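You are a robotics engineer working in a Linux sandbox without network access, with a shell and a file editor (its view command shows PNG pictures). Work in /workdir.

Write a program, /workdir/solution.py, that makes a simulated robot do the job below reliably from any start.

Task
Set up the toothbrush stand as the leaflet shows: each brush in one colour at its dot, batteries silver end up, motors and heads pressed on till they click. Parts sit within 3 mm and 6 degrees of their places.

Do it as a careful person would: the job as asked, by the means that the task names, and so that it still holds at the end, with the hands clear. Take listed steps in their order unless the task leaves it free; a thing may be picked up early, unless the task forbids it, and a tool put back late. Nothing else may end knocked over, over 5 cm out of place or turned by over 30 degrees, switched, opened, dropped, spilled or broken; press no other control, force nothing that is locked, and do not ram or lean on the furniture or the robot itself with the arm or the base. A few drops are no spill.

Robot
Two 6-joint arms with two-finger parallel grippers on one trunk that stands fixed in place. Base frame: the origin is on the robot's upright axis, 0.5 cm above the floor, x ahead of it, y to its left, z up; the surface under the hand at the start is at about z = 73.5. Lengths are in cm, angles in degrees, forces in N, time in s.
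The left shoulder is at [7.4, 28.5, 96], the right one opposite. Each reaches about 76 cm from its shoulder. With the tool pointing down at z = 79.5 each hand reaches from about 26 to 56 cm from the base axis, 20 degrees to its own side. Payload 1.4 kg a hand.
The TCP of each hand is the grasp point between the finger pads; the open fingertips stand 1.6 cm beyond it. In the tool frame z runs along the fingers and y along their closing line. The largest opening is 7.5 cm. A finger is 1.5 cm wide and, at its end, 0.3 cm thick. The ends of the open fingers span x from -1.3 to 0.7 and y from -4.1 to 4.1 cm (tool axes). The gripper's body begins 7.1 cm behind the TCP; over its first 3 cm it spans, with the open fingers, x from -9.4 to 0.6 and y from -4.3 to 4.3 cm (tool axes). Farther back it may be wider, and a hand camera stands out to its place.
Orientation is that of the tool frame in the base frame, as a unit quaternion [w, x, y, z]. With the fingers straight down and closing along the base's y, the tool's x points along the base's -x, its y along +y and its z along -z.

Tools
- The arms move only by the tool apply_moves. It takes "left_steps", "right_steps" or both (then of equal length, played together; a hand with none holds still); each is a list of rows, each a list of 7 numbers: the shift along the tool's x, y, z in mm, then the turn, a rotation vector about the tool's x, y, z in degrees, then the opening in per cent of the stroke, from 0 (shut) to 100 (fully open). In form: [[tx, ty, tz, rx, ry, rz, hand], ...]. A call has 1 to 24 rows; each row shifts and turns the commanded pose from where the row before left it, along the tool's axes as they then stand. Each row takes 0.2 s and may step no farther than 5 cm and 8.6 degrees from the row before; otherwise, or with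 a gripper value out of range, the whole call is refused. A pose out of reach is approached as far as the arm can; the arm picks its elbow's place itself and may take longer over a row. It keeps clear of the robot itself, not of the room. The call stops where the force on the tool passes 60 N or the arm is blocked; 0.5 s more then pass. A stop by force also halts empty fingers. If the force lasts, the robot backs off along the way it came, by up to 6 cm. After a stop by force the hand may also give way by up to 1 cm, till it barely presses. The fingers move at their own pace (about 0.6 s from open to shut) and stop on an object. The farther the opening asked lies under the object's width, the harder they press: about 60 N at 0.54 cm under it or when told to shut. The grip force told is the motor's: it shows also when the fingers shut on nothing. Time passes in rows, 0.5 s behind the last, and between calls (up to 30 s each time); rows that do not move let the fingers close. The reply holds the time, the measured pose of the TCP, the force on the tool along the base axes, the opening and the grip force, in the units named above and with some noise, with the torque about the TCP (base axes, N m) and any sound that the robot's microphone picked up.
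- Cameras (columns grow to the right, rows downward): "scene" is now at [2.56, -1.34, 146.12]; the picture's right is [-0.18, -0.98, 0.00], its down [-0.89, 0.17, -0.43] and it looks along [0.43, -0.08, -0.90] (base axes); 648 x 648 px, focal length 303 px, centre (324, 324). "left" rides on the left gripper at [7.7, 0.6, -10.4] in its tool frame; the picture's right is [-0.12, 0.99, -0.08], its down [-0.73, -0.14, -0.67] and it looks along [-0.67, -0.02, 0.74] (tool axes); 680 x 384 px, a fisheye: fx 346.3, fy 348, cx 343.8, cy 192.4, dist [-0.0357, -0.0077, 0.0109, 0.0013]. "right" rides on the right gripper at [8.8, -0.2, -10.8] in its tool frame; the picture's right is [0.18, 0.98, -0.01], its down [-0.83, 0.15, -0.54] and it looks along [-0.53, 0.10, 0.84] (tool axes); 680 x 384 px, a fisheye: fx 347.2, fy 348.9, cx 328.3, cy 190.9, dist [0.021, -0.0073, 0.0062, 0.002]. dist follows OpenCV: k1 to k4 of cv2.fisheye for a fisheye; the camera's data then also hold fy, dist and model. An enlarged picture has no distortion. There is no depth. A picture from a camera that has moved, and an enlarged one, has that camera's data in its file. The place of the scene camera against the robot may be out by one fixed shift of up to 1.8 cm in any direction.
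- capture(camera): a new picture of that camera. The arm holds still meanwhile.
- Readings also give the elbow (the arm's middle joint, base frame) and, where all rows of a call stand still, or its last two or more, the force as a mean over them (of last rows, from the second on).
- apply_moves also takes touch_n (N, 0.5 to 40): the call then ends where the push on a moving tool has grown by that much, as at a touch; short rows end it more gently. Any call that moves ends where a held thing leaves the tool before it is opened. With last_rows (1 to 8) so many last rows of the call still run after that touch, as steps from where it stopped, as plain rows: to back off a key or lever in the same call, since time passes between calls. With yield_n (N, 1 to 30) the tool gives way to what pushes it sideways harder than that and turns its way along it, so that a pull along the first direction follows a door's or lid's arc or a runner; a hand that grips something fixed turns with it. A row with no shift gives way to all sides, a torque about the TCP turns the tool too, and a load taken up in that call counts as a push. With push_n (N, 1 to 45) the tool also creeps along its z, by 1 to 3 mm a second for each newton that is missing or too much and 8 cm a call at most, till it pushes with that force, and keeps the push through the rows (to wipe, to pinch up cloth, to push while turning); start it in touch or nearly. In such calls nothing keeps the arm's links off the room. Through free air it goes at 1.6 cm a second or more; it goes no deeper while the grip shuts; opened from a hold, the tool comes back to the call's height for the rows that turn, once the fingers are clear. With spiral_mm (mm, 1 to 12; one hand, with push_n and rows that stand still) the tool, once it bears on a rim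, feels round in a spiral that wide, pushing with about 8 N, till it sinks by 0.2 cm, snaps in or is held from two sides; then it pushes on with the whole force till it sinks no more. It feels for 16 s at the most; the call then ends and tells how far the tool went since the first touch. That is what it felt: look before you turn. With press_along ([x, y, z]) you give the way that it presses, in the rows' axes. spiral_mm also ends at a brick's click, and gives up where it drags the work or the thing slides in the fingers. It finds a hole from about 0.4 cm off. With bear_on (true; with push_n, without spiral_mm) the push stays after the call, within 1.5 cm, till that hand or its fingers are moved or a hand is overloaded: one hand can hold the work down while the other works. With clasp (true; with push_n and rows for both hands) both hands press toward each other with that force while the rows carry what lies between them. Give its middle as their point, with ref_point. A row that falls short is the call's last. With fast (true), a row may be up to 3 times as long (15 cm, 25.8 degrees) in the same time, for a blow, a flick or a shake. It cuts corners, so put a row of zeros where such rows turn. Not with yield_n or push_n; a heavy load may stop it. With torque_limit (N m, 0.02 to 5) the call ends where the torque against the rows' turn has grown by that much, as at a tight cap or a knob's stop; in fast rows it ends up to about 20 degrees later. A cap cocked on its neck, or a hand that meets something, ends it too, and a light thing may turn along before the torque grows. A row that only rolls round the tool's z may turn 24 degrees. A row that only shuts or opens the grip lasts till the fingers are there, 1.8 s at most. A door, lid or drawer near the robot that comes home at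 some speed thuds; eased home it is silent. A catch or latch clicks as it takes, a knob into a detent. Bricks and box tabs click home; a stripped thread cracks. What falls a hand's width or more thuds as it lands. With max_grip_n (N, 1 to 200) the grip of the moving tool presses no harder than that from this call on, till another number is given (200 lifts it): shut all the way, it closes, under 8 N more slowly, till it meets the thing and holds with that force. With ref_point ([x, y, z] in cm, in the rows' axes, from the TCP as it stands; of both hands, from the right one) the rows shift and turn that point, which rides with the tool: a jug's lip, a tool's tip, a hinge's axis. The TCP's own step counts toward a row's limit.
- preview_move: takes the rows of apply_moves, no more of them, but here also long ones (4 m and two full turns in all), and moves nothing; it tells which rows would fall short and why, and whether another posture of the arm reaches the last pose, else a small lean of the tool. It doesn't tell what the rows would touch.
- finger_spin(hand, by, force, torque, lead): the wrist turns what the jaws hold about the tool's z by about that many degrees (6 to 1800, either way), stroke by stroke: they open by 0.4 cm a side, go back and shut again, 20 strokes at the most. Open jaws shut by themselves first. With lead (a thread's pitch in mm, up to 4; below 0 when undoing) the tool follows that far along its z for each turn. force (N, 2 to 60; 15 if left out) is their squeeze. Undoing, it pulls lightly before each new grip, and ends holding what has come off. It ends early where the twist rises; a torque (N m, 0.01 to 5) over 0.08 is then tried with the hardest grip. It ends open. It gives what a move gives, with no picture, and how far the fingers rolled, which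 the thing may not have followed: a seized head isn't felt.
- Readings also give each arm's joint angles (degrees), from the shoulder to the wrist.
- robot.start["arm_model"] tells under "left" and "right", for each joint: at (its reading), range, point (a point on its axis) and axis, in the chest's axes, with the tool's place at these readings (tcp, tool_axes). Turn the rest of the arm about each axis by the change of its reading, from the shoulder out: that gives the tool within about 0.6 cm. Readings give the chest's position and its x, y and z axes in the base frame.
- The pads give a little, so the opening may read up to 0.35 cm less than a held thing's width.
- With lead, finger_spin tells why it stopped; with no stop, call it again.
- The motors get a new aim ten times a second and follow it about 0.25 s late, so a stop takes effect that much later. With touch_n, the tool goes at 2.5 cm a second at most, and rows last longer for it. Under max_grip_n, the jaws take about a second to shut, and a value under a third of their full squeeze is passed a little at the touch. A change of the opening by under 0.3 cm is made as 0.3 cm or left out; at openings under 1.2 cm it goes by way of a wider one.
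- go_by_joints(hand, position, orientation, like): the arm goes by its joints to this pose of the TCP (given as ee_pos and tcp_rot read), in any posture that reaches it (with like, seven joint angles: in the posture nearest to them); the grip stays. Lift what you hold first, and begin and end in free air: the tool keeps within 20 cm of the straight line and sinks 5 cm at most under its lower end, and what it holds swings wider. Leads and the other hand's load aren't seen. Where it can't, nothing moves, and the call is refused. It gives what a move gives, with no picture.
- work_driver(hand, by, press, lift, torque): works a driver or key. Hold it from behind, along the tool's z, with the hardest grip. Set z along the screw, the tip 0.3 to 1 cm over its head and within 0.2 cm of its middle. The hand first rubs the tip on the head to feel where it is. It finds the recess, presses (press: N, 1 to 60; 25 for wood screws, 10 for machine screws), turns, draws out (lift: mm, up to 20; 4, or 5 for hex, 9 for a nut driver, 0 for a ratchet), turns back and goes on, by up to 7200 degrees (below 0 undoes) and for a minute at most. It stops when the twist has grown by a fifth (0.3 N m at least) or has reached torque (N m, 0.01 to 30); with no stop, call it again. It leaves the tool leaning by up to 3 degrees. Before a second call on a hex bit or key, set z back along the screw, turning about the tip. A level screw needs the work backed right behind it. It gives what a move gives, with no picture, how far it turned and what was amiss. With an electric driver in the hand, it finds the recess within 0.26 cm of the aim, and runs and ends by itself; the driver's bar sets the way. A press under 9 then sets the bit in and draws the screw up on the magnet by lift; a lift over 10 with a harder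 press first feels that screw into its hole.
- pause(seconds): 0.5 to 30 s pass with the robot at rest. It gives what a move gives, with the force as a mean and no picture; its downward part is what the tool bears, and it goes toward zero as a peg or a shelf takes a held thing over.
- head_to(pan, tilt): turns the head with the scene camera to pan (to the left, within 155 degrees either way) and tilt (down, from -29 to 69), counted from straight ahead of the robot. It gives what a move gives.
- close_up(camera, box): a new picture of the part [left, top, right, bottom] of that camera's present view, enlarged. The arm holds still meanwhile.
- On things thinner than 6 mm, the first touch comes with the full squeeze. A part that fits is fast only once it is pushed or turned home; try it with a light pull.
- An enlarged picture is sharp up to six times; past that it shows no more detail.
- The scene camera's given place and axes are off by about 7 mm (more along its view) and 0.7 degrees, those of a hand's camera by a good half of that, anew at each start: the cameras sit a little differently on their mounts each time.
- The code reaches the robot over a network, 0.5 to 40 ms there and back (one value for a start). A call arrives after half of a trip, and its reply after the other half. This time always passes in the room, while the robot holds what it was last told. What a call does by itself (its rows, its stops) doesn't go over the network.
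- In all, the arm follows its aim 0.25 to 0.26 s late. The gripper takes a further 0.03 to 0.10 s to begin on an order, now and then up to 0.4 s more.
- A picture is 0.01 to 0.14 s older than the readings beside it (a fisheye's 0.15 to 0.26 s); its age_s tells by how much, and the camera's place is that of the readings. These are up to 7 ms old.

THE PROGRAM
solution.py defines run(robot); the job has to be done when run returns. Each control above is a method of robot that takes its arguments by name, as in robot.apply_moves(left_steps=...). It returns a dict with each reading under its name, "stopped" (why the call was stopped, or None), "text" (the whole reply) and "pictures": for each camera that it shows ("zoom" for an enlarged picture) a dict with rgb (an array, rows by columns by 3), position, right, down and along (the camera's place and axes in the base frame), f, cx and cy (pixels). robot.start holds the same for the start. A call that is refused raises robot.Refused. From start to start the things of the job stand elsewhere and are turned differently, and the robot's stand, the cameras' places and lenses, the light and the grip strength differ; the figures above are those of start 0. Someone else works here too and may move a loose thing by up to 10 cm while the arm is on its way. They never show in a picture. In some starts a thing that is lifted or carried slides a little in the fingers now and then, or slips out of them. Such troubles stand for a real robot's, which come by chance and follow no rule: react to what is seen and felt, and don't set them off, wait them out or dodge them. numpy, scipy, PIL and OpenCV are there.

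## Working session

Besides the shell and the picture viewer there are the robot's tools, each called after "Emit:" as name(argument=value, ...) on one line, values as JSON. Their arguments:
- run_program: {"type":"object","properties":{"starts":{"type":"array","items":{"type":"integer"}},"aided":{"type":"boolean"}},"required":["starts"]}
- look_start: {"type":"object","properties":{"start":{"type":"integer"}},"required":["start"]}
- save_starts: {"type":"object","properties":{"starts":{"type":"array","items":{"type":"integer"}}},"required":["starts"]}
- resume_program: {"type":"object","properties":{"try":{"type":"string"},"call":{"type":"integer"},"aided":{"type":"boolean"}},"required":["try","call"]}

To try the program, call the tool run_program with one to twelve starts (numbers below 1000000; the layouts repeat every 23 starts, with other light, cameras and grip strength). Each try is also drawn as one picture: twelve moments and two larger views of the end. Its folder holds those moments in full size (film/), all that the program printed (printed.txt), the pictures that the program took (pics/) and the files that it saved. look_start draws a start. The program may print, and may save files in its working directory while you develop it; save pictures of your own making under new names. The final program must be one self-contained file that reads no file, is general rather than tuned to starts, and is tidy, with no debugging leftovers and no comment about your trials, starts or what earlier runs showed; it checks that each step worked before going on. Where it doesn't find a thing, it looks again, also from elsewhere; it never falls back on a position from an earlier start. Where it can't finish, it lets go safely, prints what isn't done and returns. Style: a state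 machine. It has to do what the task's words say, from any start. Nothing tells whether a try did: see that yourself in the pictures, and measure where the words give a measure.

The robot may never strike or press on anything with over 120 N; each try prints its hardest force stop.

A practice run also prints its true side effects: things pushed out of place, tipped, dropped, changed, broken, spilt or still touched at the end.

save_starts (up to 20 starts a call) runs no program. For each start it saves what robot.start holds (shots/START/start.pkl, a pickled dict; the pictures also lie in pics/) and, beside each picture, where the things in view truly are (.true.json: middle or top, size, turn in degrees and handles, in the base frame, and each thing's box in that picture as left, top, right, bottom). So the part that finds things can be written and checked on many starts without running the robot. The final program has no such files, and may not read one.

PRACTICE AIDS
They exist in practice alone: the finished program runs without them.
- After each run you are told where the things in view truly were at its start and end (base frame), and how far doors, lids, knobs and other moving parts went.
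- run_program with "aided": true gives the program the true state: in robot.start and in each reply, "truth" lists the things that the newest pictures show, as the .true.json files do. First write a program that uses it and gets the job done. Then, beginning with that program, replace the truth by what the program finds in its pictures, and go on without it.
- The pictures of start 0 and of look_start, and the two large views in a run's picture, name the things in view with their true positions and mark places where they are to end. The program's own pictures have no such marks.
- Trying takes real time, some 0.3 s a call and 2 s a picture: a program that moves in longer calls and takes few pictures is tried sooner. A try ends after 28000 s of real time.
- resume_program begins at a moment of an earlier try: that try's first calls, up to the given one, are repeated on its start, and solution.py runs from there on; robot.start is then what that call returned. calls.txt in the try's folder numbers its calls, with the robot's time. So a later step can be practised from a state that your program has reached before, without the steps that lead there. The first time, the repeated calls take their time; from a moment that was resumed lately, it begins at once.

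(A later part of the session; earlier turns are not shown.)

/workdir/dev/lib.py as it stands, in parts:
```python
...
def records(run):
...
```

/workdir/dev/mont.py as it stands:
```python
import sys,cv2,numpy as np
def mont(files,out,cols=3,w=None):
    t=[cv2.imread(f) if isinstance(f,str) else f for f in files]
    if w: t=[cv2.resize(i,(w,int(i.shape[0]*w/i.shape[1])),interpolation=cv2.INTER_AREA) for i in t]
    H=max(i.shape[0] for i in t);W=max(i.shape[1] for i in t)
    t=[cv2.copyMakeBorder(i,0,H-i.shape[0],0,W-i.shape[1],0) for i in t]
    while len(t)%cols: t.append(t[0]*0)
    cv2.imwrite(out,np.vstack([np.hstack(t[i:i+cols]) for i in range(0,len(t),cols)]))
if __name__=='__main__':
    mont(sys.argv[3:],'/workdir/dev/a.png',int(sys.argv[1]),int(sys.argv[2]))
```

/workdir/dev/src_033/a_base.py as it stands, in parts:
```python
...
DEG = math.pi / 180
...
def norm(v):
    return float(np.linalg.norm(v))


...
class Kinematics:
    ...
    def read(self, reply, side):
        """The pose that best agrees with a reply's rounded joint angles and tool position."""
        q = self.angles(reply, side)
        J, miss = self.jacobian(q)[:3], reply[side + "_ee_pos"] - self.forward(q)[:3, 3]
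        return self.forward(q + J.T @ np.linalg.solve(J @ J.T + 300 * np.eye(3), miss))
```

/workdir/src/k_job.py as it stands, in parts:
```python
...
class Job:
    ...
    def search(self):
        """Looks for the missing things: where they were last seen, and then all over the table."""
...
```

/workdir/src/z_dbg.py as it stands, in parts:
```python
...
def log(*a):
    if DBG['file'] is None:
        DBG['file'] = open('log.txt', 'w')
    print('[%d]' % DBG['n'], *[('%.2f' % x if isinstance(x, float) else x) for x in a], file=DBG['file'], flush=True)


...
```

```bash
cd /workdir && awk '/^\[673\] leg/{f=1} f{print} /^\[957\]/{exit}' runs/034_start132/log.txt | grep -v -E "dipped|poise |moved before|creep" | cut -c1-170 | head -120
```

```text
[673] leg green motor right cost 1.77 g 10.00 0.70 skew 0.00 2 [ 45.06 -28.8   81.33]
[673] == APPROACH green motor t=982 real=1090 MB=233/272
[673] tight route 2 2 [3.45 0.55] [17, 12]
[679] loose green motor 0.86 0.96 [ 0.04  0.06  0.05  0.3   0.16 -1.19]
[679] == GRASP green motor t=994 real=1098 MB=233/272
[684] loose green motor 0.88 0.95 [-0.15  0.12  0.09 -0.07 -0.02 -0.05]
[684] grasp miss [ 0.15  0.29 -0.06] gap 5.76
[686] loose green motor 0.87 0.96 [ 0.1   0.01  0.1  -0.1  -0.2   2.98]
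[686] grasp miss [-0.02  0.02 -0.05] gap 5.76
[688] closed 2.46 2.56 56.40
[689] == CARRY green motor t=1006 real=1108 MB=233/272
[692] stand right 1041 1343 [-0.   -0.05 -0.1   0.24 -0.13 -0.11] 
[692] tight route 2 2 [0.69 3.45] [12, 17]
[695] stand left 1158 1538 [ 0.48  0.18 -0.03 -0.12  0.28 -0.47] 
[695] watch 2 0.88 0.80 32.00
[696] stand right 935 1152 [ 0.   -0.03  0.03 -0.    0.06  0.13] 
[696] base [-0.05 -0.01 -0.01] 161 190
[697] stand left 692 784 [-0.02  0.33 -0.15 -0.12 -0.33 -0.54] 
[697] base [-0.06  0.08  0.02] 212 230
[697] held green motor [0.96] [-0.03  0.02  0.02 -0.04  0.01  0.  ]
[697] == ALIGN green motor t=1018 real=1130 MB=238/272
[707] stand right 913 1212 [ 0.15  0.02 -0.15 -0.02  0.06  0.17] 
[707] base [-0.19  0.03 -0.04] 194 214
[708] stand left 988 1426 [ 0.28 -0.48  0.14  0.32  0.25  0.26] 
[708] base [-0.1  -0.02 -0.05] 160 274
[708] held green motor [0.99] [ 0.03 -0.    0.01 -0.    0.13  0.  ]
[708] poised [0.21 0.11] 0.94 tilt [-1.65 -1.22]
[710] stand right 931 1200 [ 0.12 -0.04  0.07  0.11  0.08  0.12] 
[710] base [-0.04  0.03  0.05] 175 185
[711] stand left 1061 1396 [-0.   -0.04  0.02  0.03  0.06  0.05] 
[711] base [-0.12  0.2   0.03] 215 271
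[711] held green motor [0.97] [-0.04 -0.01  0.04 -0.03  0.06  0.  ]
[711] poised [0.15 0.06] 1.01 tilt [-1.2  -1.15]
[720] stand right 906 1194 [ 0.09  0.04 -0.06 -0.04 -0.09  0.08] 
[720] base [-0.11  0.04  0.01] 197 203
[721] stand left 1023 1423 [ 0.12 -0.2  -0.02  0.01  0.04  0.01] 
[721] base [-0.11  0.08 -0.01] 188 271
[721] held green motor [0.98] [ 0.02  0.01  0.02 -0.02  0.02  0.  ]
[721] poised [0.18 0.15] 0.97 tilt [-1.36 -1.41]
[727] stand right 878 1181 [ 0.07 -0.07  0.   -0.02  0.11  0.02] 
[727] base [-0.11  0.05  0.01] 185 194
[728] stand left 1024 1433 [ 0.08 -0.12  0.04  0.03  0.07  0.11] 
[728] base [-0.12  0.07 -0.01] 179 271
[728] held green motor [0.96] [-0.    0.01  0.    0.04  0.07 -0.  ]
[728] poised [0.01 0.06] 0.96 tilt [-0.93 -1.15]
[728] == INSERT green motor t=1044 real=1187 MB=238/272
[733] stand right 920 1194 [ 0.11 -0.02  0.22 -0.09 -0.14 -0.09] 
[733] base [-0.25  0.04 -0.01] 107 110
[734] stand left 1112 1569 [ 0.15 -0.06 -0.   -0.01 -0.02 -0.1 ] 
[734] base [-0.11 -0.05 -0.04] 77 168
[734] held green motor [0.97] [-0.04 -0.   -0.03  0.03 -0.15 -0.  ]
[734] seen at [ 0.01  0.05 -0.09] False
[736] == ALIGN green motor t=1055 real=1205 MB=238/272
[740] stand right 950 1155 [ 0.3  -0.09 -0.18  0.11 -0.07 -0.08] 
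[740] base [-0.02 -0.    0.06] 117 122
[741] stand left 1173 1511 [ 0.02  0.01 -0.01  0.   -0.01 -0.05] 
[741] base [-0.09  0.16  0.03] 184 239
[741] held green motor [0.97] [ 0.02  0.01  0.01  0.06 -0.03 -0.01]
[741] poised [ 0.33 -0.07] 0.14 tilt [-0.6  -0.62]
[747] stand right 1005 1219 [ 0.02  0.05 -0.04  0.13 -0.01  0.33] 
[747] base [-0.01 -0.    0.04] 161 168
[748] stand left 1159 1504 [ 0.06 -0.14 -0.04 -0.01 -0.04  0.01] 
[748] base [-0.1   0.18  0.04] 219 271
[748] held green motor [0.97] [ 0.01 -0.02  0.02 -0.09  0.06  0.01]
[748] poised [0.07 0.07] 0.60 tilt [-0.68 -1.21]
[750] stand right 1010 1252 [-0.04  0.02 -0.01  0.03  0.14 -0.02] 
[750] base [-0.01  0.    0.05] 143 148
[751] stand left 1176 1527 [ 0.11 -0.2  -0.04  0.    0.01  0.01] 
[751] base [-0.12  0.19  0.04] 233 274
[751] held green motor [0.96] [-0.02  0.01  0.    0.04 -0.06 -0.  ]
[751] poised [-0.04  0.06] 0.60 tilt [-0.48 -1.21]
[751] == INSERT green motor t=1067 real=1225 MB=238/272
[755] stand right 915 1203 [ 0.02  0.01  0.08 -0.08 -0.04 -0.15] 
[755] base [-0.12  0.05  0.03] 100 112
[756] stand left 1107 1505 [ 0.1  -0.21  0.    0.02  0.06  0.05] 
[756] base [-0.11  0.1  -0.01] 93 172
[756] held green motor [0.98] [ 0.02 -0.02 -0.02  0.    0.04  0.01]
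[756] seen at [-0.04  0.05 -0.03] False
[758] == CARRY green motor t=1076 real=1241 MB=238/272
[761] stand right 1012 1252 [ 0.11 -0.08 -0.14 -0.08 -0.03 -0.58] 
[764] stand left 1089 1651 [-0.29  0.21  0.35 -0.02  0.26  0.33] 
[764] stand left 1091 1651 [-0.29  0.21  0.34 -0.04  0.24  0.33] wide
[764] stand left 1086 1651 [-0.29  0.2   0.35 -0.03  0.25  0.34] wide
[764] stand left 661 1304 [-1.77 -5.76  1.09  0.85  1.63  2.14] wide
[764] stand left 647 1288 [ 0.82  5.62  0.44  0.11  0.37 -0.1 ] wide
[764] watch 2 0.88 0.79 32.00
[765] stand right 992 1218 [ 0.01 -0.15 -0.01  0.3   0.01  0.38] 
[765] base [-0.01 -0.01  0.01] 167 192
[766] stand left 477 543 [-0.17  0.1  -0.36  0.12 -0.21  0.08] 
[766] base [-0.11  0.15 -0.02] 143 146
[766] held green motor [0.96] [-0.01  0.01  0.01  0.03 -0.11 -0.  ]
[766] == ALIGN green motor t=1082 real=1255 MB=238/272
[772] stand right 985 1218 [-0.04  0.04 -0.11 -0.09  0.14  0.21] 
[772] base [-0.02 -0.02  0.03] 170 181
[773] stand left 1307 1538 [ 0.13 -0.14 -0.04 -0.01 -0.14 -0.03] 
[773] base [-0.12  0.15 -0.02] 179 182
[773] held green motor [0.98] [-0.    0.01 -0.05 -0.01  0.05  0.  ]
[773] poised [-0.05  0.03] 0.67 tilt [-1.22 -0.21]
[775] stand right 969 1171 [ 0.08  0.04 -0.02 -0.01 -0.15 -0.02] 
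[775] base [-0.02 -0.02  0.03] 172 178
[776] stand left 1308 1512 [ 0.14 -0.11  0.01 -0.01 -0.02 -0.06] 
[776] base [-0.13  0.16 -0.02] 179 180
[776] held green motor [0.97] [ 0.03 -0.01  0.01  0.01  0.02  0.  ]
[776] poised [ 0.02 -0.01] 0.68 tilt [-1.41 -0.08]
[776] == INSERT green motor t=1092 real=1270 MB=238/272
[781] stand right 972 1203 [-0.03  0.1   0.24 -0.28 -0.11 -0.22] 
[781] base [-0.03 -0.02  0.04] 100 111
[782] stand left 1401 1711 [ 0.22 -0.08  0.04  0.04 -0.02 -0.24] 
[782] base [-0.13  0.14 -0.  ] 140 144
[782] held green motor [0.97] [-0.05  0.   -0.   -0.06 -0.08  0.  ]
[782] seen at [ 0.1  -0.05  0.02] False
[784] == ALIGN green motor t=1102 real=1292 MB=238/272
[791] stand right 997 1252 [ 0.07 -0.05 -0.24  0.26 -0.03  0.2 ] 
[791] base [-0.07 -0.01  0.05] 142 154
[792] stand left 1352 1623 [ 0.12 -0.18 -0.01 -0.01  0.03  0.06] 
[792] base [-0.15  0.16 -0.02] 179 180
[792] held green motor [0.97] [ 0.01  0.    0.    0.01  0.03 -0.  ]
[792] poised [0.07 0.07] 0.39 tilt [-1.06 -0.61]
[794] stand right 970 1219 [ 0.08 -0.01 -0.07  0.05 -0.01  0.04] 
[794] base [-0.05 -0.01  0.02] 124 128
```

```bash
cd /workdir && cat dev/t66.py; cat src/i_track.py
```

```text
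exec(open('/workdir/dev/lib.py').read())
run,a,b,pat=sys.argv[1],int(sys.argv[2]),int(sys.argv[3]),sys.argv[4]
for e in records(glob.glob('/workdir/runs/'+run)[0]):
    if a<=e['n']<=b and e['r']:
        s='left' if 'left_steps' in e['k'] else 'right'
        r=e['r']
        print(e['n'],e['name'][:5],r.get(s+'_ee_pos'),r.get(s+'_opening'),r.get(s+'_wrist_force'),' | '.join('%s %s y%s t%s'%(t['name'].replace(' brush',''),t['centre'],t['yaw'],t['tilt']) for t in e['r'].get('truth') or [] if re.search(pat,t['name']) and 'centre' in t))


# ------------------------------------------------ following parts close up

def trust(view, point):
    """The information that a view gives on a point. Along the line of sight there is only the apparent size to go by."""
    line = point - view.eye
    return np.linalg.inv(view.error ** 2 * np.eye(3) + 0.02 ** 2 * np.outer(line, line))


def best_fit(views, part, others, poses, information, reach, keep=2, prior=None):
    """Fits the part from the most likely of some poses, and leaves it at the best fit. Returns its share of edges."""
    def promise(view):
        k = max(1, round(0.35 * reach / view.pixel_size(part.middle)))
        return best_shift([Outline(view, part, others, 2.0 * k, 0.8 * k)], k, k)[1]

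    scores, fits = [], []
    for part.pose in poses:
        scores.append(sum(map(promise, views)) if len(poses) > keep else 0)
    for i in np.argsort(scores)[-keep:]:
        part.pose = poses[i]
        fit = Fit().loosen(part, information(part), prior)
        for view in map(copy.copy, views):
            fit.loosen(view, block_diag(trust(view, part.middle), 1e9 * np.eye(3))).watch([view], [part], others)
        fits.append((fit.solve(narrowing(views[0], part.middle, reach)).share(part), part.pose))
    share, part.pose = max(fits, key=lambda found: found[0])
    return share


def aimed(view, part, others, reach, level):
    """The part's pose, shifted by up to reach (cm) so that its outline falls on edges of the picture."""
    pixels = reach / view.pixel_size(part.middle)
    k = math.ceil(pixels / 24)
    shift = best_shift([Outline(view, part, others, 4 + k, 0.8 * k)], pixels, k)[0]
    return slid(part, view.eye, view.rays(view.project(part.middle) + shift), level)


def track_loose(view, part, others, reach=2.4):
    """Fits a part that rests on the table to a view, within reach (cm) of where it was. Tells whether it is there."""
    def patch():
        return Patch(view, part.colour, part.point(part.kind.patch * UP), 2.1 * part.kind.length)

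    def fitted(pose, doubt):
        part.pose = pose
        poses = [pose, aimed(view, part, others, reach, 10 * reach ** 2)]
        patch().lay(part, round(5 * reach))
        share = best_fit([view], part, others, [*poses, part.pose], lambda p: resting(p, 0.5, 0.25), 0.35, 3)
        if part.kind.period and reach > 1:
            turns = frame(about(2, np.arange(0, part.kind.period, 10) * DEG - part.kind.period * DEG / 2))
            share = best_fit([view], part, others, part.pose @ turns, lambda p: resting(p, 0.5, 0.25), 0.3, 6)
        return share - doubt, part.pose

    before, end_for_end = part.pose, part.swung(math.pi, part.kind.patch)
    fits = [fitted(before, 0)]
    if fits[0][0] < 0.88 and reach > 1 and not part.upright:
        fits.append(fitted(end_for_end, 0.1))
        log('ends', fits[0][0], fits[1][0] + 0.1)  #DBG
    share, found = max(fits, key=lambda fit: fit[0])
    part.pose = found
    overlap = patch().lay(part, 2)
    part.pose = found  #DBG
    log('loose', part, overlap, share, difference(part.pose, before) / np.repeat([1, DEG], 3)); show([view], [part], others)  #DBG
    part.pose = found if share > (0.45 if overlap > 0.3 else 0.72) else before
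    return part.pose is found


def pivoting(part, point, information):
    """The leeway of a part's pose, given that of its point."""
    A = np.eye(6)
    A[:3, 3:] = np.cross(np.eye(3), point - part.pose[:3, 3]).T
    return A.T @ information @ A


def track_held(views, pinch, others):
    """Finds how the part sits in the fingers of the hand that took the first view. Tells whether it is there."""
    arm, tool = views[0].arm, views[0].tool
    part, point, expected = arm.held, apply(tool, pinch), tool @ arm.hold

    def give(p):
        return pivoting(p, point, leeway([0.25, 0.1, 0.25], [1.5, 3, 1], tool[:3, :3]))

    def slipped(rolls, pitches, slides):
        return [tool @ frame(about(1, b * DEG) @ about(0, a * DEG), pinch) @ frame(p=d * arm.hold[:3, 2] - pinch) @ arm.hold
                for a, b, d in itertools.product(rolls, pitches, slides)]

    found = [(best_fit(views, part, others, [expected], give, 0.3), part.pose)]
    if found[0][0] < 0.82:
        poses = slipped((-3.5, 0, 3.5), range(-6, 7, 3), (-0.45, 0, 0.45))
        found.append((best_fit(views, part, others, poses, give, 0.3, 3, expected) - 0.03, part.pose))
    if max(share for share, _ in found) < 0.65:
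        poses = slipped((0,), range(-36, 37, 6), np.arange(-2.4, 2.5, 0.4))
        found.append((best_fit(views, part, others, poses, give, 0.5, 6) - 0.15, part.pose))
    share, pose = max(found, key=lambda f: f[0])
    log('held', part, np.array([f[0] for f in found]), difference(inv(tool) @ pose, arm.hold) / np.repeat([1, DEG], 3))  #DBG
    if share > 0.4:
        arm.hold = inv(tool) @ pose
    part.pose = tool @ arm.hold
    show(views, [part], others)  #DBG
    return share > 0.4


def track_placed(views, part, home, others):
    """Finds a part at its place, where it may stand high, turned or askew. Returns its share of edges."""
    kind, lifts = part.kind, np.arange(0, part.kind.entry + 0.3, 0.3)
    poses = [shifted(home, h * UP) for h in lifts]
    poses += [home @ frame(about(2, a * DEG)) for a in range(-kind.period // 2, kind.period // 2, 15)]
    play = leeway([0.08, 0.08, 0.3], [2, 2, 8] if kind.tight else [0.8, 0.8, 8])
    found = [(best_fit(views, part, others, [home], lambda p: play, 0.3), part.pose)]
    if found[0][0] < 0.9:
        found.append((best_fit(views, part, others, poses, lambda p: play, 0.3, 3) - 0.04, part.pose))
    if max(share for share, _ in found) < 0.6:
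        poses = [nudged(home, np.r_[h * UP, a * DEG * heading(b * DEG)])
                 for h in lifts[1::2] for a in (7, 14, 21, 28) for b in range(0, 360, 24)]
        found.append((best_fit(views, part, others, poses, lambda p: leeway(0.4, [5, 5, 15]), 0.6, 6) - 0.12, part.pose))
    share, part.pose = max(found, key=lambda f: f[0])
    log('check', part, np.array([f[0] for f in found]), difference(part.pose, home) / np.repeat([1, DEG], 3), part.clicked)  #DBG
    show(views, [part], others)  #DBG
    return share


def track_stand(view, stand, mounted, others, reach):
    """Sets the pose of a hand's view by the stand and the parts on it, searching wider than reach (cm) if need be.
    Returns their share of edges, or 0 if it didn't work."""
    given, bodies, pixel = view.pose, [stand, *mounted], view.pixel_size(view.focus)
    found = [(0.4, given)]
    tries = [(reach, 0, 0), (reach + 1.2, 0, 0.04), (reach + 2.2, 0, 0.08)] + [(2.4, 1, 0.12), (2.4, -1, 0.12)] * (reach >= 1)
    for reach, sockets, doubt in tries:
        view.pose, pixels = shifted(given, sockets * stand.pitch), reach / pixel
        fit = Fit().loosen(view, leeway(0.4 * reach, 1.0 * reach)).watch([view], bodies, others)
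        if reach > 0.4:
            aim_view(view, bodies, others, pixels, math.ceil(pixels / 10))
        good, count = sum(fit.solve(narrowing(view, view.focus, min(reach, 0.45))).support.values())
        log('stand', view.arm.side, good, count, difference(view.pose, given) / np.repeat([1, DEG], 3), 'wide' * bool(doubt))  #DBG
        found.append((good / max(count, 100) - doubt, view.pose))
        if found[-1][0] > (0.68 if len(tries) > 3 else 0.6) or count < 40:
            break
    share, view.pose = max(found, key=lambda f: f[0])
    return 0 if view.pose is given else share


def track_base(view, base, others):
    """Shifts a view so that it shows one part on the stand just where it is; the parts have some play there."""
    given = view.pose
    fit = Fit().loosen(view, leeway(0.1, 0.002)).watch([view], [base], [b for b in others if b is not base])
    good, count = fit.solve(narrowing(view, view.focus, 0.2, 3)).support[id(base)]
    log('base', view.eye - given[:3, 3], good, count)  #DBG
    if good < max(70, 0.6 * count):
        view.pose, view.error = given, 0.2
```

```bash
cd /workdir && python3 dev/t66.py 034_start132 690 960 'green brush (motor|handle)|battery' | awk '$1==697||$1==728||$1==734||$1==751||$1==756||$1==776||$1==782||($1>790 && $2=="close" && $1%9==0)' | sed 's/| battery \[4[78][^|]*//g; s/| battery \[46.[89][^|]*//g' | cut -c1-260; awk '/^\[794\]/{f=1} f{print} /^\[957\]/{exit}' runs/034_start132/log.txt | grep -E "seen at|TROUBLE|astray|REPLY|leg|sunk|watch" | cut -c1-220; grep -n -E "calibration|check green handle" runs/034_start132/log.txt | cut -c1-200; python3 dev/mont.py 4 480 runs/034_start132/ov/{750,751,755,756,775,776,781,782}.jpg
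```

```text
697 close None None None battery [46.0, -28.4, 80.8] y-102.0 t0 | green handle [46.0, -28.5, 78.6] y125.0 t0 | green motor [46.1, -29.1, 88.5] y32.0 t0
728 close None None None battery [46.1, -28.6, 80.9] y-107.0 t3 | green handle [46.0, -28.6, 78.7] y123.0 t1 | green motor [46.3, -28.6, 86.5] y32.0 t1
734 close None None None battery [46.2, -28.6, 80.9] y-107.0 t2 | green handle [46.1, -28.6, 78.7] y123.0 t2 | green motor [46.2, -28.6, 85.5] y32.0 t1
751 close None None None battery [45.9, -28.6, 80.8] y-106.0 t0 | green handle [45.9, -28.5, 78.6] y123.0 t0 | green motor [46.1, -28.5, 86.1] y32.0 t1
756 close None None None battery [46.0, -28.6, 80.8] y-106.0 t1 | green handle [46.0, -28.6, 78.6] y123.0 t1 | green motor [46.0, -28.6, 85.5] y32.0 t1
776 close None None None battery [46.0, -28.6, 80.8] y-106.0 t0 | green handle [46.0, -28.5, 78.6] y124.0 t0 | green motor [46.2, -28.6, 86.1] y32.0 t1
782 close None None None battery [46.0, -28.5, 80.8] y-106.0 t0 | green handle [46.0, -28.5, 78.6] y124.0 t0 | green motor [46.1, -28.5, 85.4] y32.0 t0
792 close None None None battery [46.0, -28.6, 80.8] y-106.0 t0 | green handle [46.0, -28.5, 78.6] y124.0 t0 | green motor [46.1, -28.4, 85.8] y33.0 t1
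819 close None None None battery [46.1, -28.5, 80.8] y-106.0 t1 | green handle [46.1, -28.5, 78.6] y124.0 t1 | green motor [46.3, -28.6, 85.4] y32.0 t1
828 close None None None battery [46.0, -28.6, 80.8] y-106.0 t0 | green handle [46.0, -28.5, 78.6] y124.0 t0 | green motor [46.1, -28.5, 88.3] y32.0 t0
837 close None None None battery [46.0, -28.6, 80.8] y-106.0 t0 | green handle [46.0, -28.5, 78.6] y124.0 t0 | green motor [46.0, -28.5, 86.0] y32.0 t1
873 close None None None battery [46.1, -28.6, 80.8] y-106.0 t1 | green handle [46.1, -28.5, 78.6] y124.0 t1 | green motor [46.1, -28.4, 85.5] y32.0 t0
936 close None None None battery [46.0, -28.6, 80.8] y-106.0 t0 | green handle [46.0, -28.5, 78.6] y124.0 t0 | green motor [46.1, -28.6, 86.0] y-32.0 t1
[800] seen at [-0.03  0.06 -0.03] False
[820] seen at [ 0.2  -0.1  -0.01] False
[828] watch 2 0.88 0.80 32.00
[850] seen at [-0.2   0.14 -0.05] False
[874] seen at [ 0.06  0.14 -0.04] False
[903] seen at [-0.   -0.1  -0.09] False
[904] TROUBLE the green motor doesn't go in
[907] leg green motor right cost 0.29 g 9.91 0.70 skew 0.00 None [36.   -6.   73.93]
[908] REPLY None ['right hand out of reach, approached as far as the arm can: row 14 (row 14: the arm would meet the other arm; short by 2.4 cm and 0.0 degrees)']
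[908] astray [  0.62   4.12  40.47 -44.27  -0.58   1.33] [0. 0. 0. 0. 0. 0.] [6.  4.6 3.3]
[908] TROUBLE the arm fell short
[912] leg green motor right cost 2.10 g 9.91 0.70 skew 0.00 2 [ 45.06 -28.8   81.33]
[913] REPLY None ['right hand out of reach, approached as far as the arm can: row 1 (row 1: the arm would meet the other arm; short by 0.8 cm and 3.0 degrees)']
[913] astray [-38.53   1.78  29.64 -23.43  11.    66.53] [0. 0. 0. 0. 0. 0.] [-3.7 -1.6 -2.4]
[913] TROUBLE the arm fell short
[917] leg green motor right cost 2.10 g 9.91 0.70 skew 0.00 2 [ 45.06 -28.8   81.33]
[924] watch 2 1.00 0.26 42.00
[939] seen at [-0.18  0.08 -0.61] True
[940] sunk [ 0.03 -0.01  0.09] tilt [ 0.22 -0.03] [2.98 0.45 7.94]
[951] REPLY None ['heard: snap']
16:[42] calibration 8 [ 45.91 -22.41  73.83] -99.90 0.948 sd [0.39 0.35 0.35 0.39 0.43] [-0.25  0.12 -0.24  0.26  0.01 -3.77] [-0.28  0.38 -0.03  3.74 -1.54 -3.43]
29:[42] calibration 9 [ 45.91 -22.44  73.81] -99.78 0.948 sd [0.38 0.34 0.35 0.36 0.41] [-0.25  0.12 -0.21  0.19  0.03 -3.82] [-0.29  0.39 -0.04  3.77 -1.55 -3.57]
42:[66] calibration 15 [ 45.92 -22.48  73.93] -99.56 0.949 sd [0.35 0.32 0.27 0.29 0.25] [-0.38  0.26 -0.12 -0.06  0.   -3.94] [-0.22  0.3  -0.11  4.08 -1.57 -3.78]
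235:[210] check green handle [0.93] [0.06 0.07 0.07 0.2  0.1  0.02] False
```

View /workdir/dev/a.png

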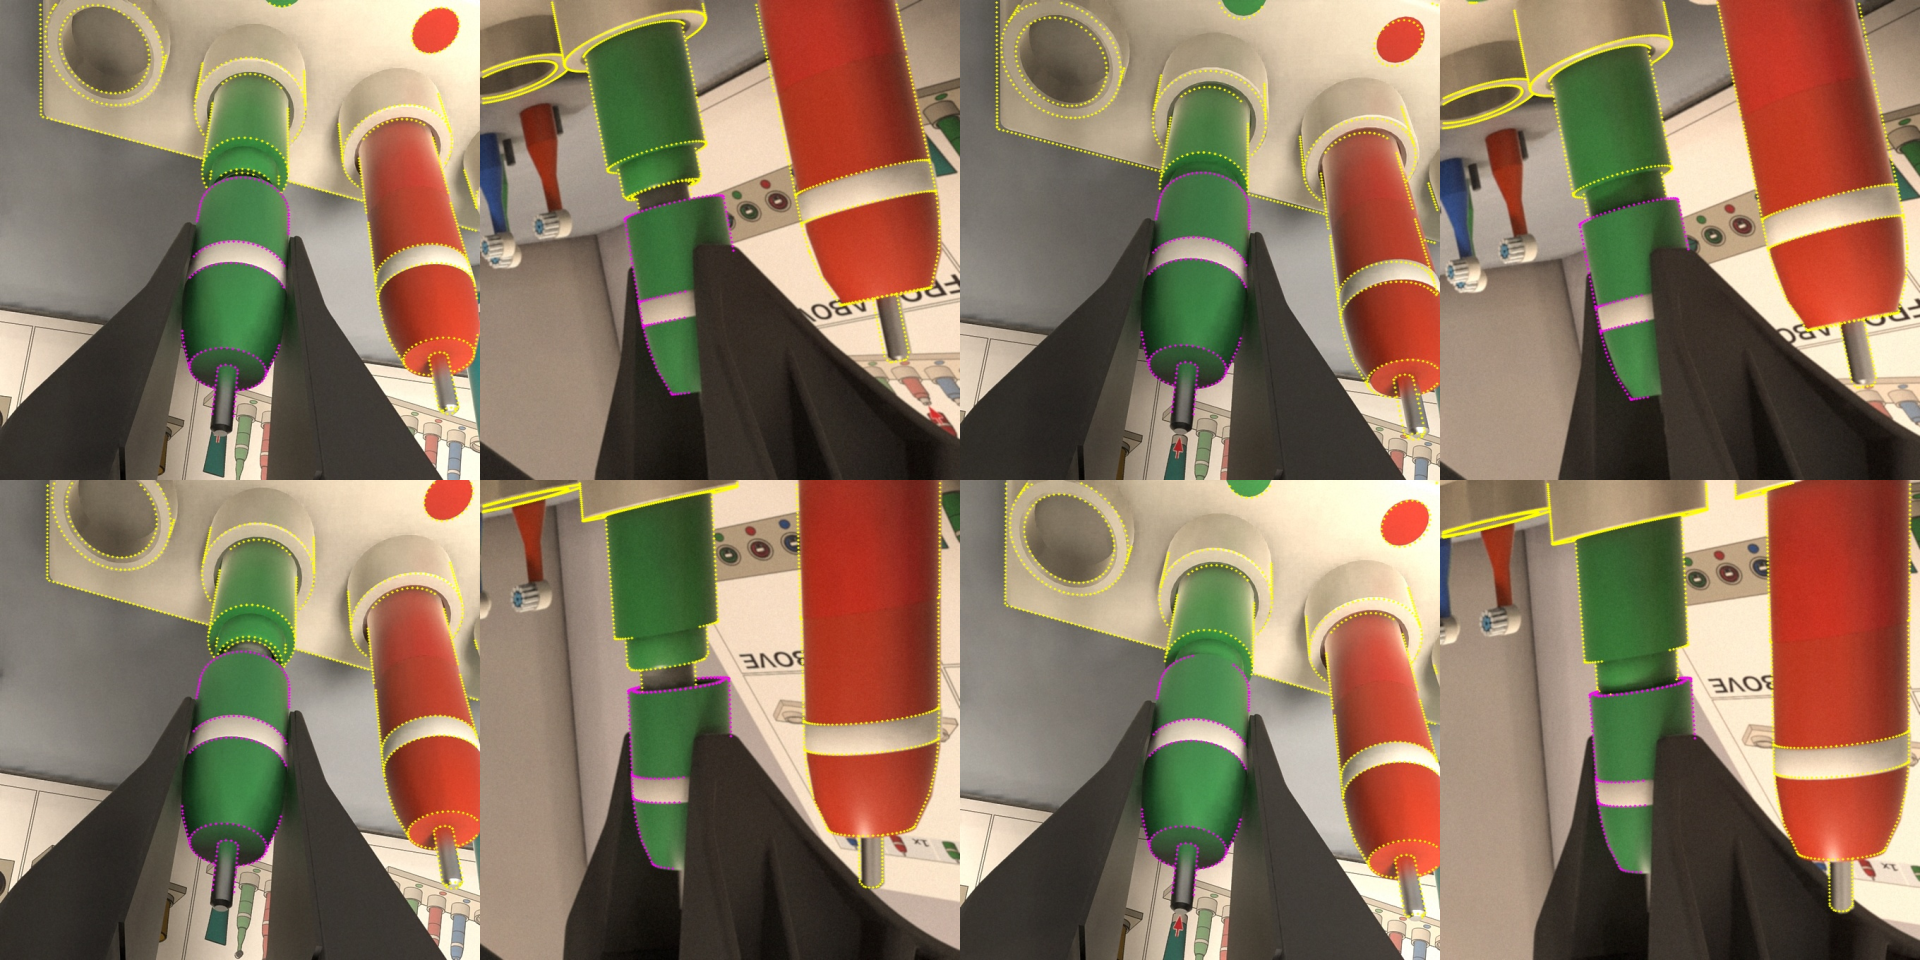

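```bash
cd /workdir; grep -h -o "the arm would meet[a-z' ]*\|out of reach.*: [a-z ']*;" runs/02[89]*/log.txt runs/03[1-4]*/log.txt | sed 's/.*: //' | sort | uniq -c; grep -l "meet the other" runs/02[89]*/log.txt runs/03*/log.txt; cat > dev/t88.py <<'E'
import re,glob,collections
C=collections.defaultdict(collections.Counter); fails=collections.defaultdict(list)
for f in sorted(glob.glob('/workdir/runs/03[1-9]*/log.txt')+glob.glob('/workdir/runs/029*/log.txt')):
    n=0
    for l in open(f):
        if '] leg ' in l: n=0; offs=[]
        m=re.search(r'== INSERT (?:\w+ )?(\w+) t=',l)
        if m: n+=1; k=m[1]
        if 'seen at' in l: offs.append(l.split('seen at')[1].strip())
        if '] sunk' in l:
            C[k][n]+=1
            if n>1: fails[k].append((f.split('/')[-2],l.split()[0],offs))
for k in C: print(k,sorted(C[k].items()))
for x in fails['motor']: print(*x)
E
python3 dev/t88.py | cut -c1-230
```

```text
      2 the arm would meet the other arm;
     49 the arm would meet the robot's body;
runs/034_start132/log.txt
handle [(1, 95)]
battery [(1, 93)]
motor [(1, 83), (2, 10)]
head [(1, 92), (7, 1)]
tube [(1, 28)]
beaker [(1, 30), (3, 1)]
029_start47 [469] ['[ 0.31 -0.21 -0.  ] False', '[-0.06  0.07 -0.55] True']
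029_start69 [384] ['[ 0.04 -0.04 -0.  ] False', '[-0.05  0.03 -0.69] True']
031_start54 [527] ['[ 0.   -0.08  0.03] False', '[-0.11  0.05 -0.46] True']
033_start322 [416] ['[ 0.04  0.05 -0.11] False', '[-0.08 -0.14 -0.72] True']
033_start50 [661] ['[-0.01 -0.05 -0.09] False', '[-0.06  0.04 -0.68] True']
033_start53 [644] ['[-0.01  0.09 -0.03] False', '[-0.07  0.1  -0.9 ] True']
033_start575 [447] ['[-0.03 -0.05 -0.06] False', '[-0.09 -0.09 -0.71] True']
034_start132 [471] ['[ 0.08 -0.03  0.01] False', '[-0.08 -0.13 -0.65] True']
034_start45 [431] ['[ 0.11 -0.02 -0.02] False', '[-0.31  0.12 -0.63] True']
034_start45 [528] ['[-0.14 -0.12 -0.06] False', '[-0.28  0.06 -0.69] True']
```

```bash
cd /workdir && cat > dev/t89.py <<'E'
exec(open('/workdir/dev/lib.py').read())
rows=[]
for f in sorted(glob.glob('/workdir/runs/03[1-9]*/log.txt')+glob.glob('/workdir/runs/02[49]*/log.txt')):
    ev=[]; k=None; po=None; st=None
    for l in open(f):
        m=re.search(r'== INSERT (\w+) motor t=',l)
        if '== ' in l: k=m and m[1]
        if 'poised' in l: po=[float(x) for x in re.findall(r'-?\d+\.\d*',l)]
        if 'dipped' in l: st=[float(x) for x in re.findall(r'-?\d+\.\d*',l)]
        if k and 'seen at' in l: ev.append((int(l[1:l.index(']')]),k,[float(x) for x in re.findall(r'-?\d+\.\d*',l)],po,st)); k=None
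    if not ev: continue
    R={e['n']:e for e in records(os.path.dirname(f))}
    for n,k,off,po,st in ev:
        T=[t for t in R[n]['r'].get('truth') or [] if 'centre' in t]
        g=lambda s:next((t for t in T if t['name']==k+' brush '+s),None)
        m,h=g('motor'),g('handle')
        if not(m and h): continue
        b=min((t for t in T if t['name']=='battery'),key=lambda t:norm(np.subtract(t['centre'],h['centre'])),default=None)
        rows.append((f.split('/')[-2],n,off[2]>-.22,m['yaw']-h['yaw'],off,po,st,b and (m['yaw']-b['yaw'],np.subtract(b['centre'],h['centre'])[:2].round(1))))
pickle.dump(rows,open('/workdir/dev/ins.pkl','wb'))
bad=np.array([r[3] for r in rows if r[2] and not(r[0]=='034_start132' and r[1]>740)]); good=np.array([r[3] for r in rows if not r[2]])
print(len(bad),len(good))
for n in (4,6,8,10,12,14,16,18,20,24,32): 
    z=np.exp(1j*n*bad*DEG).mean(); print(n,'%.2f %.0f'%(abs(z),np.angle(z)/DEG),end=' | ')
print()
for r in rows:
    if r[2]: print(*r)
E
python3 dev/t89.py | cut -c1-250
```

```text
22 117
4 0.32 144 | 6 0.40 87 | 8 0.36 -37 | 10 0.40 -135 | 12 0.39 153 | 14 0.11 -5 | 16 0.44 -67 | 18 0.48 -145 | 20 0.48 42 | 24 0.34 -135 | 32 0.59 -147 | 
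024_start28 550 True 18.0 [0.05, 0.02, -0.01] [0.08, 0.06, 0.89, -1.61, 0.53] [-0.08, -0.1, 0.44, 3.59] (153.0, array([-0.1,  0. ]))
024_start28 578 True 18.0 [0.04, -0.01, -0.03] [0.06, -0.01, 0.5, -1.09, 0.54] [-0.06, -0.02, 0.52, 3.17] (153.0, array([-0.1,  0. ]))
024_start28 605 True 18.0 [0.06, -0.08, -0.0] [0.04, 0.0, 0.74, -0.84, 1.0] [0.05, -0.14, 0.47, 3.39] (153.0, array([0., 0.]))
029_start47 441 True 35.0 [0.31, -0.21, -0.0] [0.01, 0.07, 1.3, -1.08, 0.51] [0.31, -0.19, 0.69, 2.73] (-68.0, array([ 0.1, -0.1]))
029_start69 368 True -39.0 [0.04, -0.04, -0.0] [0.05, -0.0, 0.84, -0.56, 0.86] [-0.09, 0.07, 0.47, 3.9] (44.0, array([0., 0.]))
031_start54 505 True -9.0 [0.0, -0.08, 0.03] [-0.01, -0.06, 1.09, -0.1, 1.34] [-0.06, -0.19, 0.56, 2.85, 0.47, -0.72, 0.59] (-160.0, array([0.1, 0. ]))
031_start66 624 True -51.0 [0.29, -0.01, -0.07] [-0.04, -0.06, 0.96, -0.8, 0.59] [0.22, -0.0, 0.48, 3.66, 0.21, -0.31, 0.09] (39.0, array([0.1, 0.1]))
031_start66 651 True -49.0 [0.04, -0.06, -0.11] [-0.04, -0.05, 0.58, -0.78, 0.53] [0.07, -0.03, 0.53, 3.88, 0.42, -0.64, 0.55] (40.0, array([0.1, 0.1]))
031_start66 683 True -49.0 [0.04, -0.14, -0.03] [-0.01, -0.05, 0.78, -0.53, 1.24] [-0.05, -0.15, 0.52, 3.93, 0.33, -0.53, 0.45] (40.0, array([0., 0.]))
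031_start66 699 True -49.0 [0.0, 0.03, -0.16] [-0.01, -0.01, 0.78, -0.58, 0.71] [0.0, -0.2, 0.57, 4.05, 0.31, -0.51, 0.29] (40.0, array([ 0.1, -0.1]))
031_start66 713 True -50.0 [0.24, -0.3, -0.02] [-0.01, -0.01, 0.67, -0.8, 1.16] [0.17, -0.16, 0.59, 3.14, 0.32, -0.48, 0.41] (40.0, array([0., 0.]))
031_start66 737 True -50.0 [-0.14, 0.24, 0.02] [-0.05, -0.02, 1.02, -0.47, 0.23] [-0.04, 0.27, 0.54, 3.37, 0.32, -0.44, 0.35] (40.0, array([0.1, 0. ]))
031_start66 762 True -49.0 [0.1, -0.13, -0.04] [-0.02, -0.07, 0.33, -0.53, 0.71] [0.07, -0.08, 0.61, 3.42, 0.27, -0.41, 0.31] (40.0, array([0., 0.]))
031_start66 776 True -49.0 [-0.09, 0.04, -0.06] [-0.02, 0.03, 0.28, 0.15, 0.23] [-0.07, -0.0, 0.61, 3.12, 0.38, -0.61, 0.5] (40.0, array([0., 0.]))
033_start322 406 True 72.0 [0.04, 0.05, -0.11] [-0.02, 0.07, 0.95, -0.69, -1.39] [0.05, 0.01, 0.51, 3.96, 0.55, -0.8, 0.67] (31.0, array([0.1, 0. ]))
033_start50 642 True 97.0 [-0.01, -0.05, -0.09] [-0.06, -0.02, 0.7, -0.75, 0.84] [0.05, -0.11, 0.56, 2.76, 0.28, -0.34, 0.28] (208.0, array([0., 0.]))
033_start53 628 True -141.0 [-0.01, 0.09, -0.03] [0.02, 0.07, 0.98, -0.87, 0.91] [0.01, -0.05, 0.51, 3.85, 0.48, -0.72, 0.59] (-8.0, array([-0.1, -0.1]))
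033_start575 427 True 87.0 [-0.03, -0.05, -0.06] [-0.01, -0.05, 0.6, -1.07, -0.09] [0.01, 0.16, 0.48, 3.85, 0.41, -0.58, 0.41] (42.0, array([0., 0.]))
034_start132 449 True 111.0 [0.08, -0.03, 0.01] [0.08, -0.05, 0.92, -1.33, -0.2] [0.03, -0.04, 0.41, 3.5, 0.25, -0.33, 0.24] (-57.0, array([0. , 0.1]))
034_start132 734 True -91.0 [0.01, 0.05, -0.09] [0.01, 0.06, 0.96, -0.93, -1.15] [0.08, 0.07, 0.34, 3.42, 0.32, -0.37, 0.22] (139.0, array([0.1, 0. ]))
034_start132 756 True -91.0 [-0.04, 0.05, -0.03] [-0.04, 0.06, 0.6, -0.48, -1.21] [0.08, 0.07, 0.53, 3.17, 0.32, -0.4, 0.29] (138.0, array([0., 0.]))
034_start132 782 True -92.0 [0.1, -0.05, 0.02] [0.02, -0.01, 0.68, -1.41, -0.08] [0.09, -0.03, 0.41, 3.37, 0.69, -0.93, 0.88] (138.0, array([0., 0.]))
034_start132 800 True -91.0 [-0.03, 0.06, -0.03] [0.03, 0.01, 0.38, -0.92, -0.48] [0.08, -0.04, 0.54, 3.11, 0.3, -0.38, 0.32] (139.0, array([0., 0.]))
034_start132 820 True -92.0 [0.2, -0.1, -0.01] [-0.03, 0.02, 0.38, -0.74, 0.44] [0.26, -0.03, 0.51, 3.38, 0.43, -0.61, 0.58] (138.0, array([0., 0.]))
034_start132 850 True -92.0 [-0.2, 0.14, -0.05] [-0.02, 0.03, 0.55, -0.4, -0.74] [-0.18, 0.05, 0.39, 3.51, 0.19, -0.22, 0.19] (138.0, array([ 0. , -0.1]))
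034_start132 874 True -92.0 [0.06, 0.14, -0.04] [0.01, 0.05, 0.66, -1.11, -0.78] [0.08, 0.15, 0.5, 3.08, 0.32, -0.39, 0.3] (138.0, array([ 0. , -0.1]))
034_start132 903 True -92.0 [-0.0, -0.1, -0.09] [-0.01, -0.03, 0.47, -0.68, 0.45] [-0.03, -0.07, 0.4, 3.56, 0.39, -0.49, 0.41] (138.0, array([0., 0.]))
034_start45 419 True 232.0 [0.11, -0.02, -0.02] [0.06, -0.02, 0.72, -1.48, 0.95] [-0.02, -0.0, 0.51, 3.15, 0.89, -0.91, 0.9] (128.0, array([-0.1,  0.1]))
034_start45 507 True 252.0 [-0.14, -0.12, -0.06] [0.05, 0.04, 0.77, -0.99, 0.6] [-0.21, -0.12, 0.44, 3.62, 0.66, -0.8, 0.73] (255.0, array([ 0. , -0.1]))
```

```bash
cd /workdir && python3 - <<'E'
import pickle,numpy as np
rows=pickle.load(open('/workdir/dev/ins.pkl','rb'))
for a,b in zip(rows,rows[1:]):
    if a[2] and not b[2]: print(a[0],a[1],a[3],a[7][0],'->',b[1],b[3],b[7][0],b[4],b[5],b[6][3])
good=[r for r in rows if not r[2]]
print(np.percentile([r[6][3] for r in good],[0,10,50,90,100]))
print(np.percentile([r[4][2] for r in good],[0,10,50,90,100]))
for r in good:
    if r[6][3]>2.6: print(r[0],r[1],r[3],r[4],r[6])
E
grep -n "MOTOR = \|HEAD = \|HANDLE = \|BATTERY = " -A4 src/c_parts.py | cut -c1-200; sed -n '/^class Kind/,/^def /p' src/c_parts.py | head -30
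```

```text
024_start28 605 18.0 153.0 -> 620 18.0 153.0 [-0.07, 0.11, -0.59] [-0.01, -0.02, 0.3, -0.38, 0.52] 1.19
029_start47 441 35.0 -68.0 -> 468 35.0 -70.0 [-0.06, 0.07, -0.55] [0.04, 0.0, 0.81, -0.27, 0.41] 1.11
029_start69 368 -39.0 44.0 -> 383 -39.0 44.0 [-0.05, 0.03, -0.69] [-0.02, 0.02, 0.73, -0.66, 1.03] 1.29
031_start54 505 -9.0 -160.0 -> 526 -10.0 -161.0 [-0.11, 0.05, -0.46] [-0.04, -0.03, 0.47, -0.08, 1.24] 1.61
031_start66 776 -49.0 40.0 -> 828 12.0 101.0 [-0.07, 0.03, -0.58] [0.01, 0.01, 0.86, -1.05, 0.53] 1.35
033_start322 406 72.0 31.0 -> 415 72.0 30.0 [-0.08, -0.14, -0.72] [0.01, -0.02, 0.29, -0.22, -0.42] 1.2
033_start50 642 97.0 208.0 -> 660 96.0 206.0 [-0.06, 0.04, -0.68] [-0.0, -0.04, 0.63, -0.66, 0.58] 1.28
033_start53 628 -141.0 -8.0 -> 643 -140.0 -6.0 [-0.07, 0.1, -0.9] [0.03, -0.06, 0.45, -0.21, 0.28] 1.5
033_start575 427 87.0 42.0 -> 446 87.0 42.0 [-0.09, -0.09, -0.71] [0.03, 0.06, 0.55, -0.61, 0.28] 1.2
034_start132 449 111.0 -57.0 -> 470 111.0 -56.0 [-0.08, -0.13, -0.65] [-0.02, -0.06, 0.78, -1.2, 0.44] 1.36
034_start132 903 -92.0 138.0 -> 939 -156.0 74.0 [-0.18, 0.08, -0.61] [-0.06, -0.02, 0.51, -0.7, 0.28] 1.14
034_start45 419 232.0 128.0 -> 430 233.0 129.0 [-0.31, 0.12, -0.63] [-0.05, 0.04, 0.75, -1.66, 0.43] 1.05
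034_start45 507 252.0 255.0 -> 527 250.0 254.0 [-0.28, 0.06, -0.69] [-0.01, 0.01, 0.4, -0.76, 0.41] 0.97
[0.82  1.066 1.29  1.588 1.75 ]
[-0.93 -0.83 -0.67 -0.46 -0.27]
98:HANDLE = Kind("handle", handle_shapes, ((0, 6.2, 1.35), (6.2, 7.2, 1.07)), 3.5,
99-              ((5.0, 2.7, 0, None),), 30, 1.6, 2.6)
100:BATTERY = Kind("battery", battery_shapes, ((0, 5.05, 0.71),), 1.8,
101-               ((4.2, 1.44, 0, None),), 25, 4.95, 3.85, drop=1.35)
102:MOTOR = Kind("motor", motor_shapes, ((0, 4.6, 1.35), (4.6, 5.6, 1.15), (5.6, 7.2, 0.3)), 2.7,
103-             ((2.6, 2.7, 0, None),), 60, 7.79, 1.01, tight=0.2, pressing=((6.35, 0.48, 0, None),))
104:HEAD = Kind("head", head_shapes, ((0, 2.6, 0.72), (2.6, 5.0, 0.5), (5.0, 6.36, 0.85)), 2.0,
105-            ((5.7, 1.31, 0, (0, 180)), (5.7, 1.31, 0.5, (90, 270)), (1.4, 1.43, 4, None)), 60, 13.4, 1.6,
106-            period=360, tight=1.2)
107-TUBE = Kind("tube", tube_shapes, ((0, 2.1, 1.5), (2.1, 7.0, 1.95), (7.0, 11.6, 2.3)), 6.8,
108-            ((9.2, 1.6, 0, (0, 180)), (7.5, 4.2, 2.5, (90, 270)), (3.4, 3.25, 4, None)), 12, 1.6, 1.4, period=180)
class Kind:
    """One sort of part, at the size that goes with a 30 cm stand; heights count from its foot."""
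    name: str
    shapes: object
    tiers: tuple        # (from, to, radius) of the cylinders that enclose it
    patch: float        # the height of the middle of its own colour
    grips: tuple        # where it may be held: (height, width, cost, bearings of the hand or None for any)
    squeeze: float
    seat: float         # the height of its foot over the stand's underside, once it is home
    entry: float        # how far it travels from the mouth of its place until it is home
    period: int = 0     # the turn after which it looks the same again, or 0 if it is round
    drop: float = 0.0   # how far short of home the fingers have to let it go
    tight: float = 0.0  # how far short of home it stays until it is pressed and clicks
    pressing: tuple = ()    # where it is better held for that, if it has to be taken anew

    @property
    def length(self):
        return self.tiers[-1][1]

    @property
    def radius(self):
        return self.tiers[0][2]


HANDLE = Kind("handle", handle_shapes, ((0, 6.2, 1.35), (6.2, 7.2, 1.07)), 3.5,
              ((5.0, 2.7, 0, None),), 30, 1.6, 2.6)
BATTERY = Kind("battery", battery_shapes, ((0, 5.05, 0.71),), 1.8,
               ((4.2, 1.44, 0, None),), 25, 4.95, 3.85, drop=1.35)
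MOTOR = Kind("motor", motor_shapes, ((0, 4.6, 1.35), (4.6, 5.6, 1.15), (5.6, 7.2, 0.3)), 2.7,
             ((2.6, 2.7, 0, None),), 60, 7.79, 1.01, tight=0.2, pressing=((6.35, 0.48, 0, None),))
```

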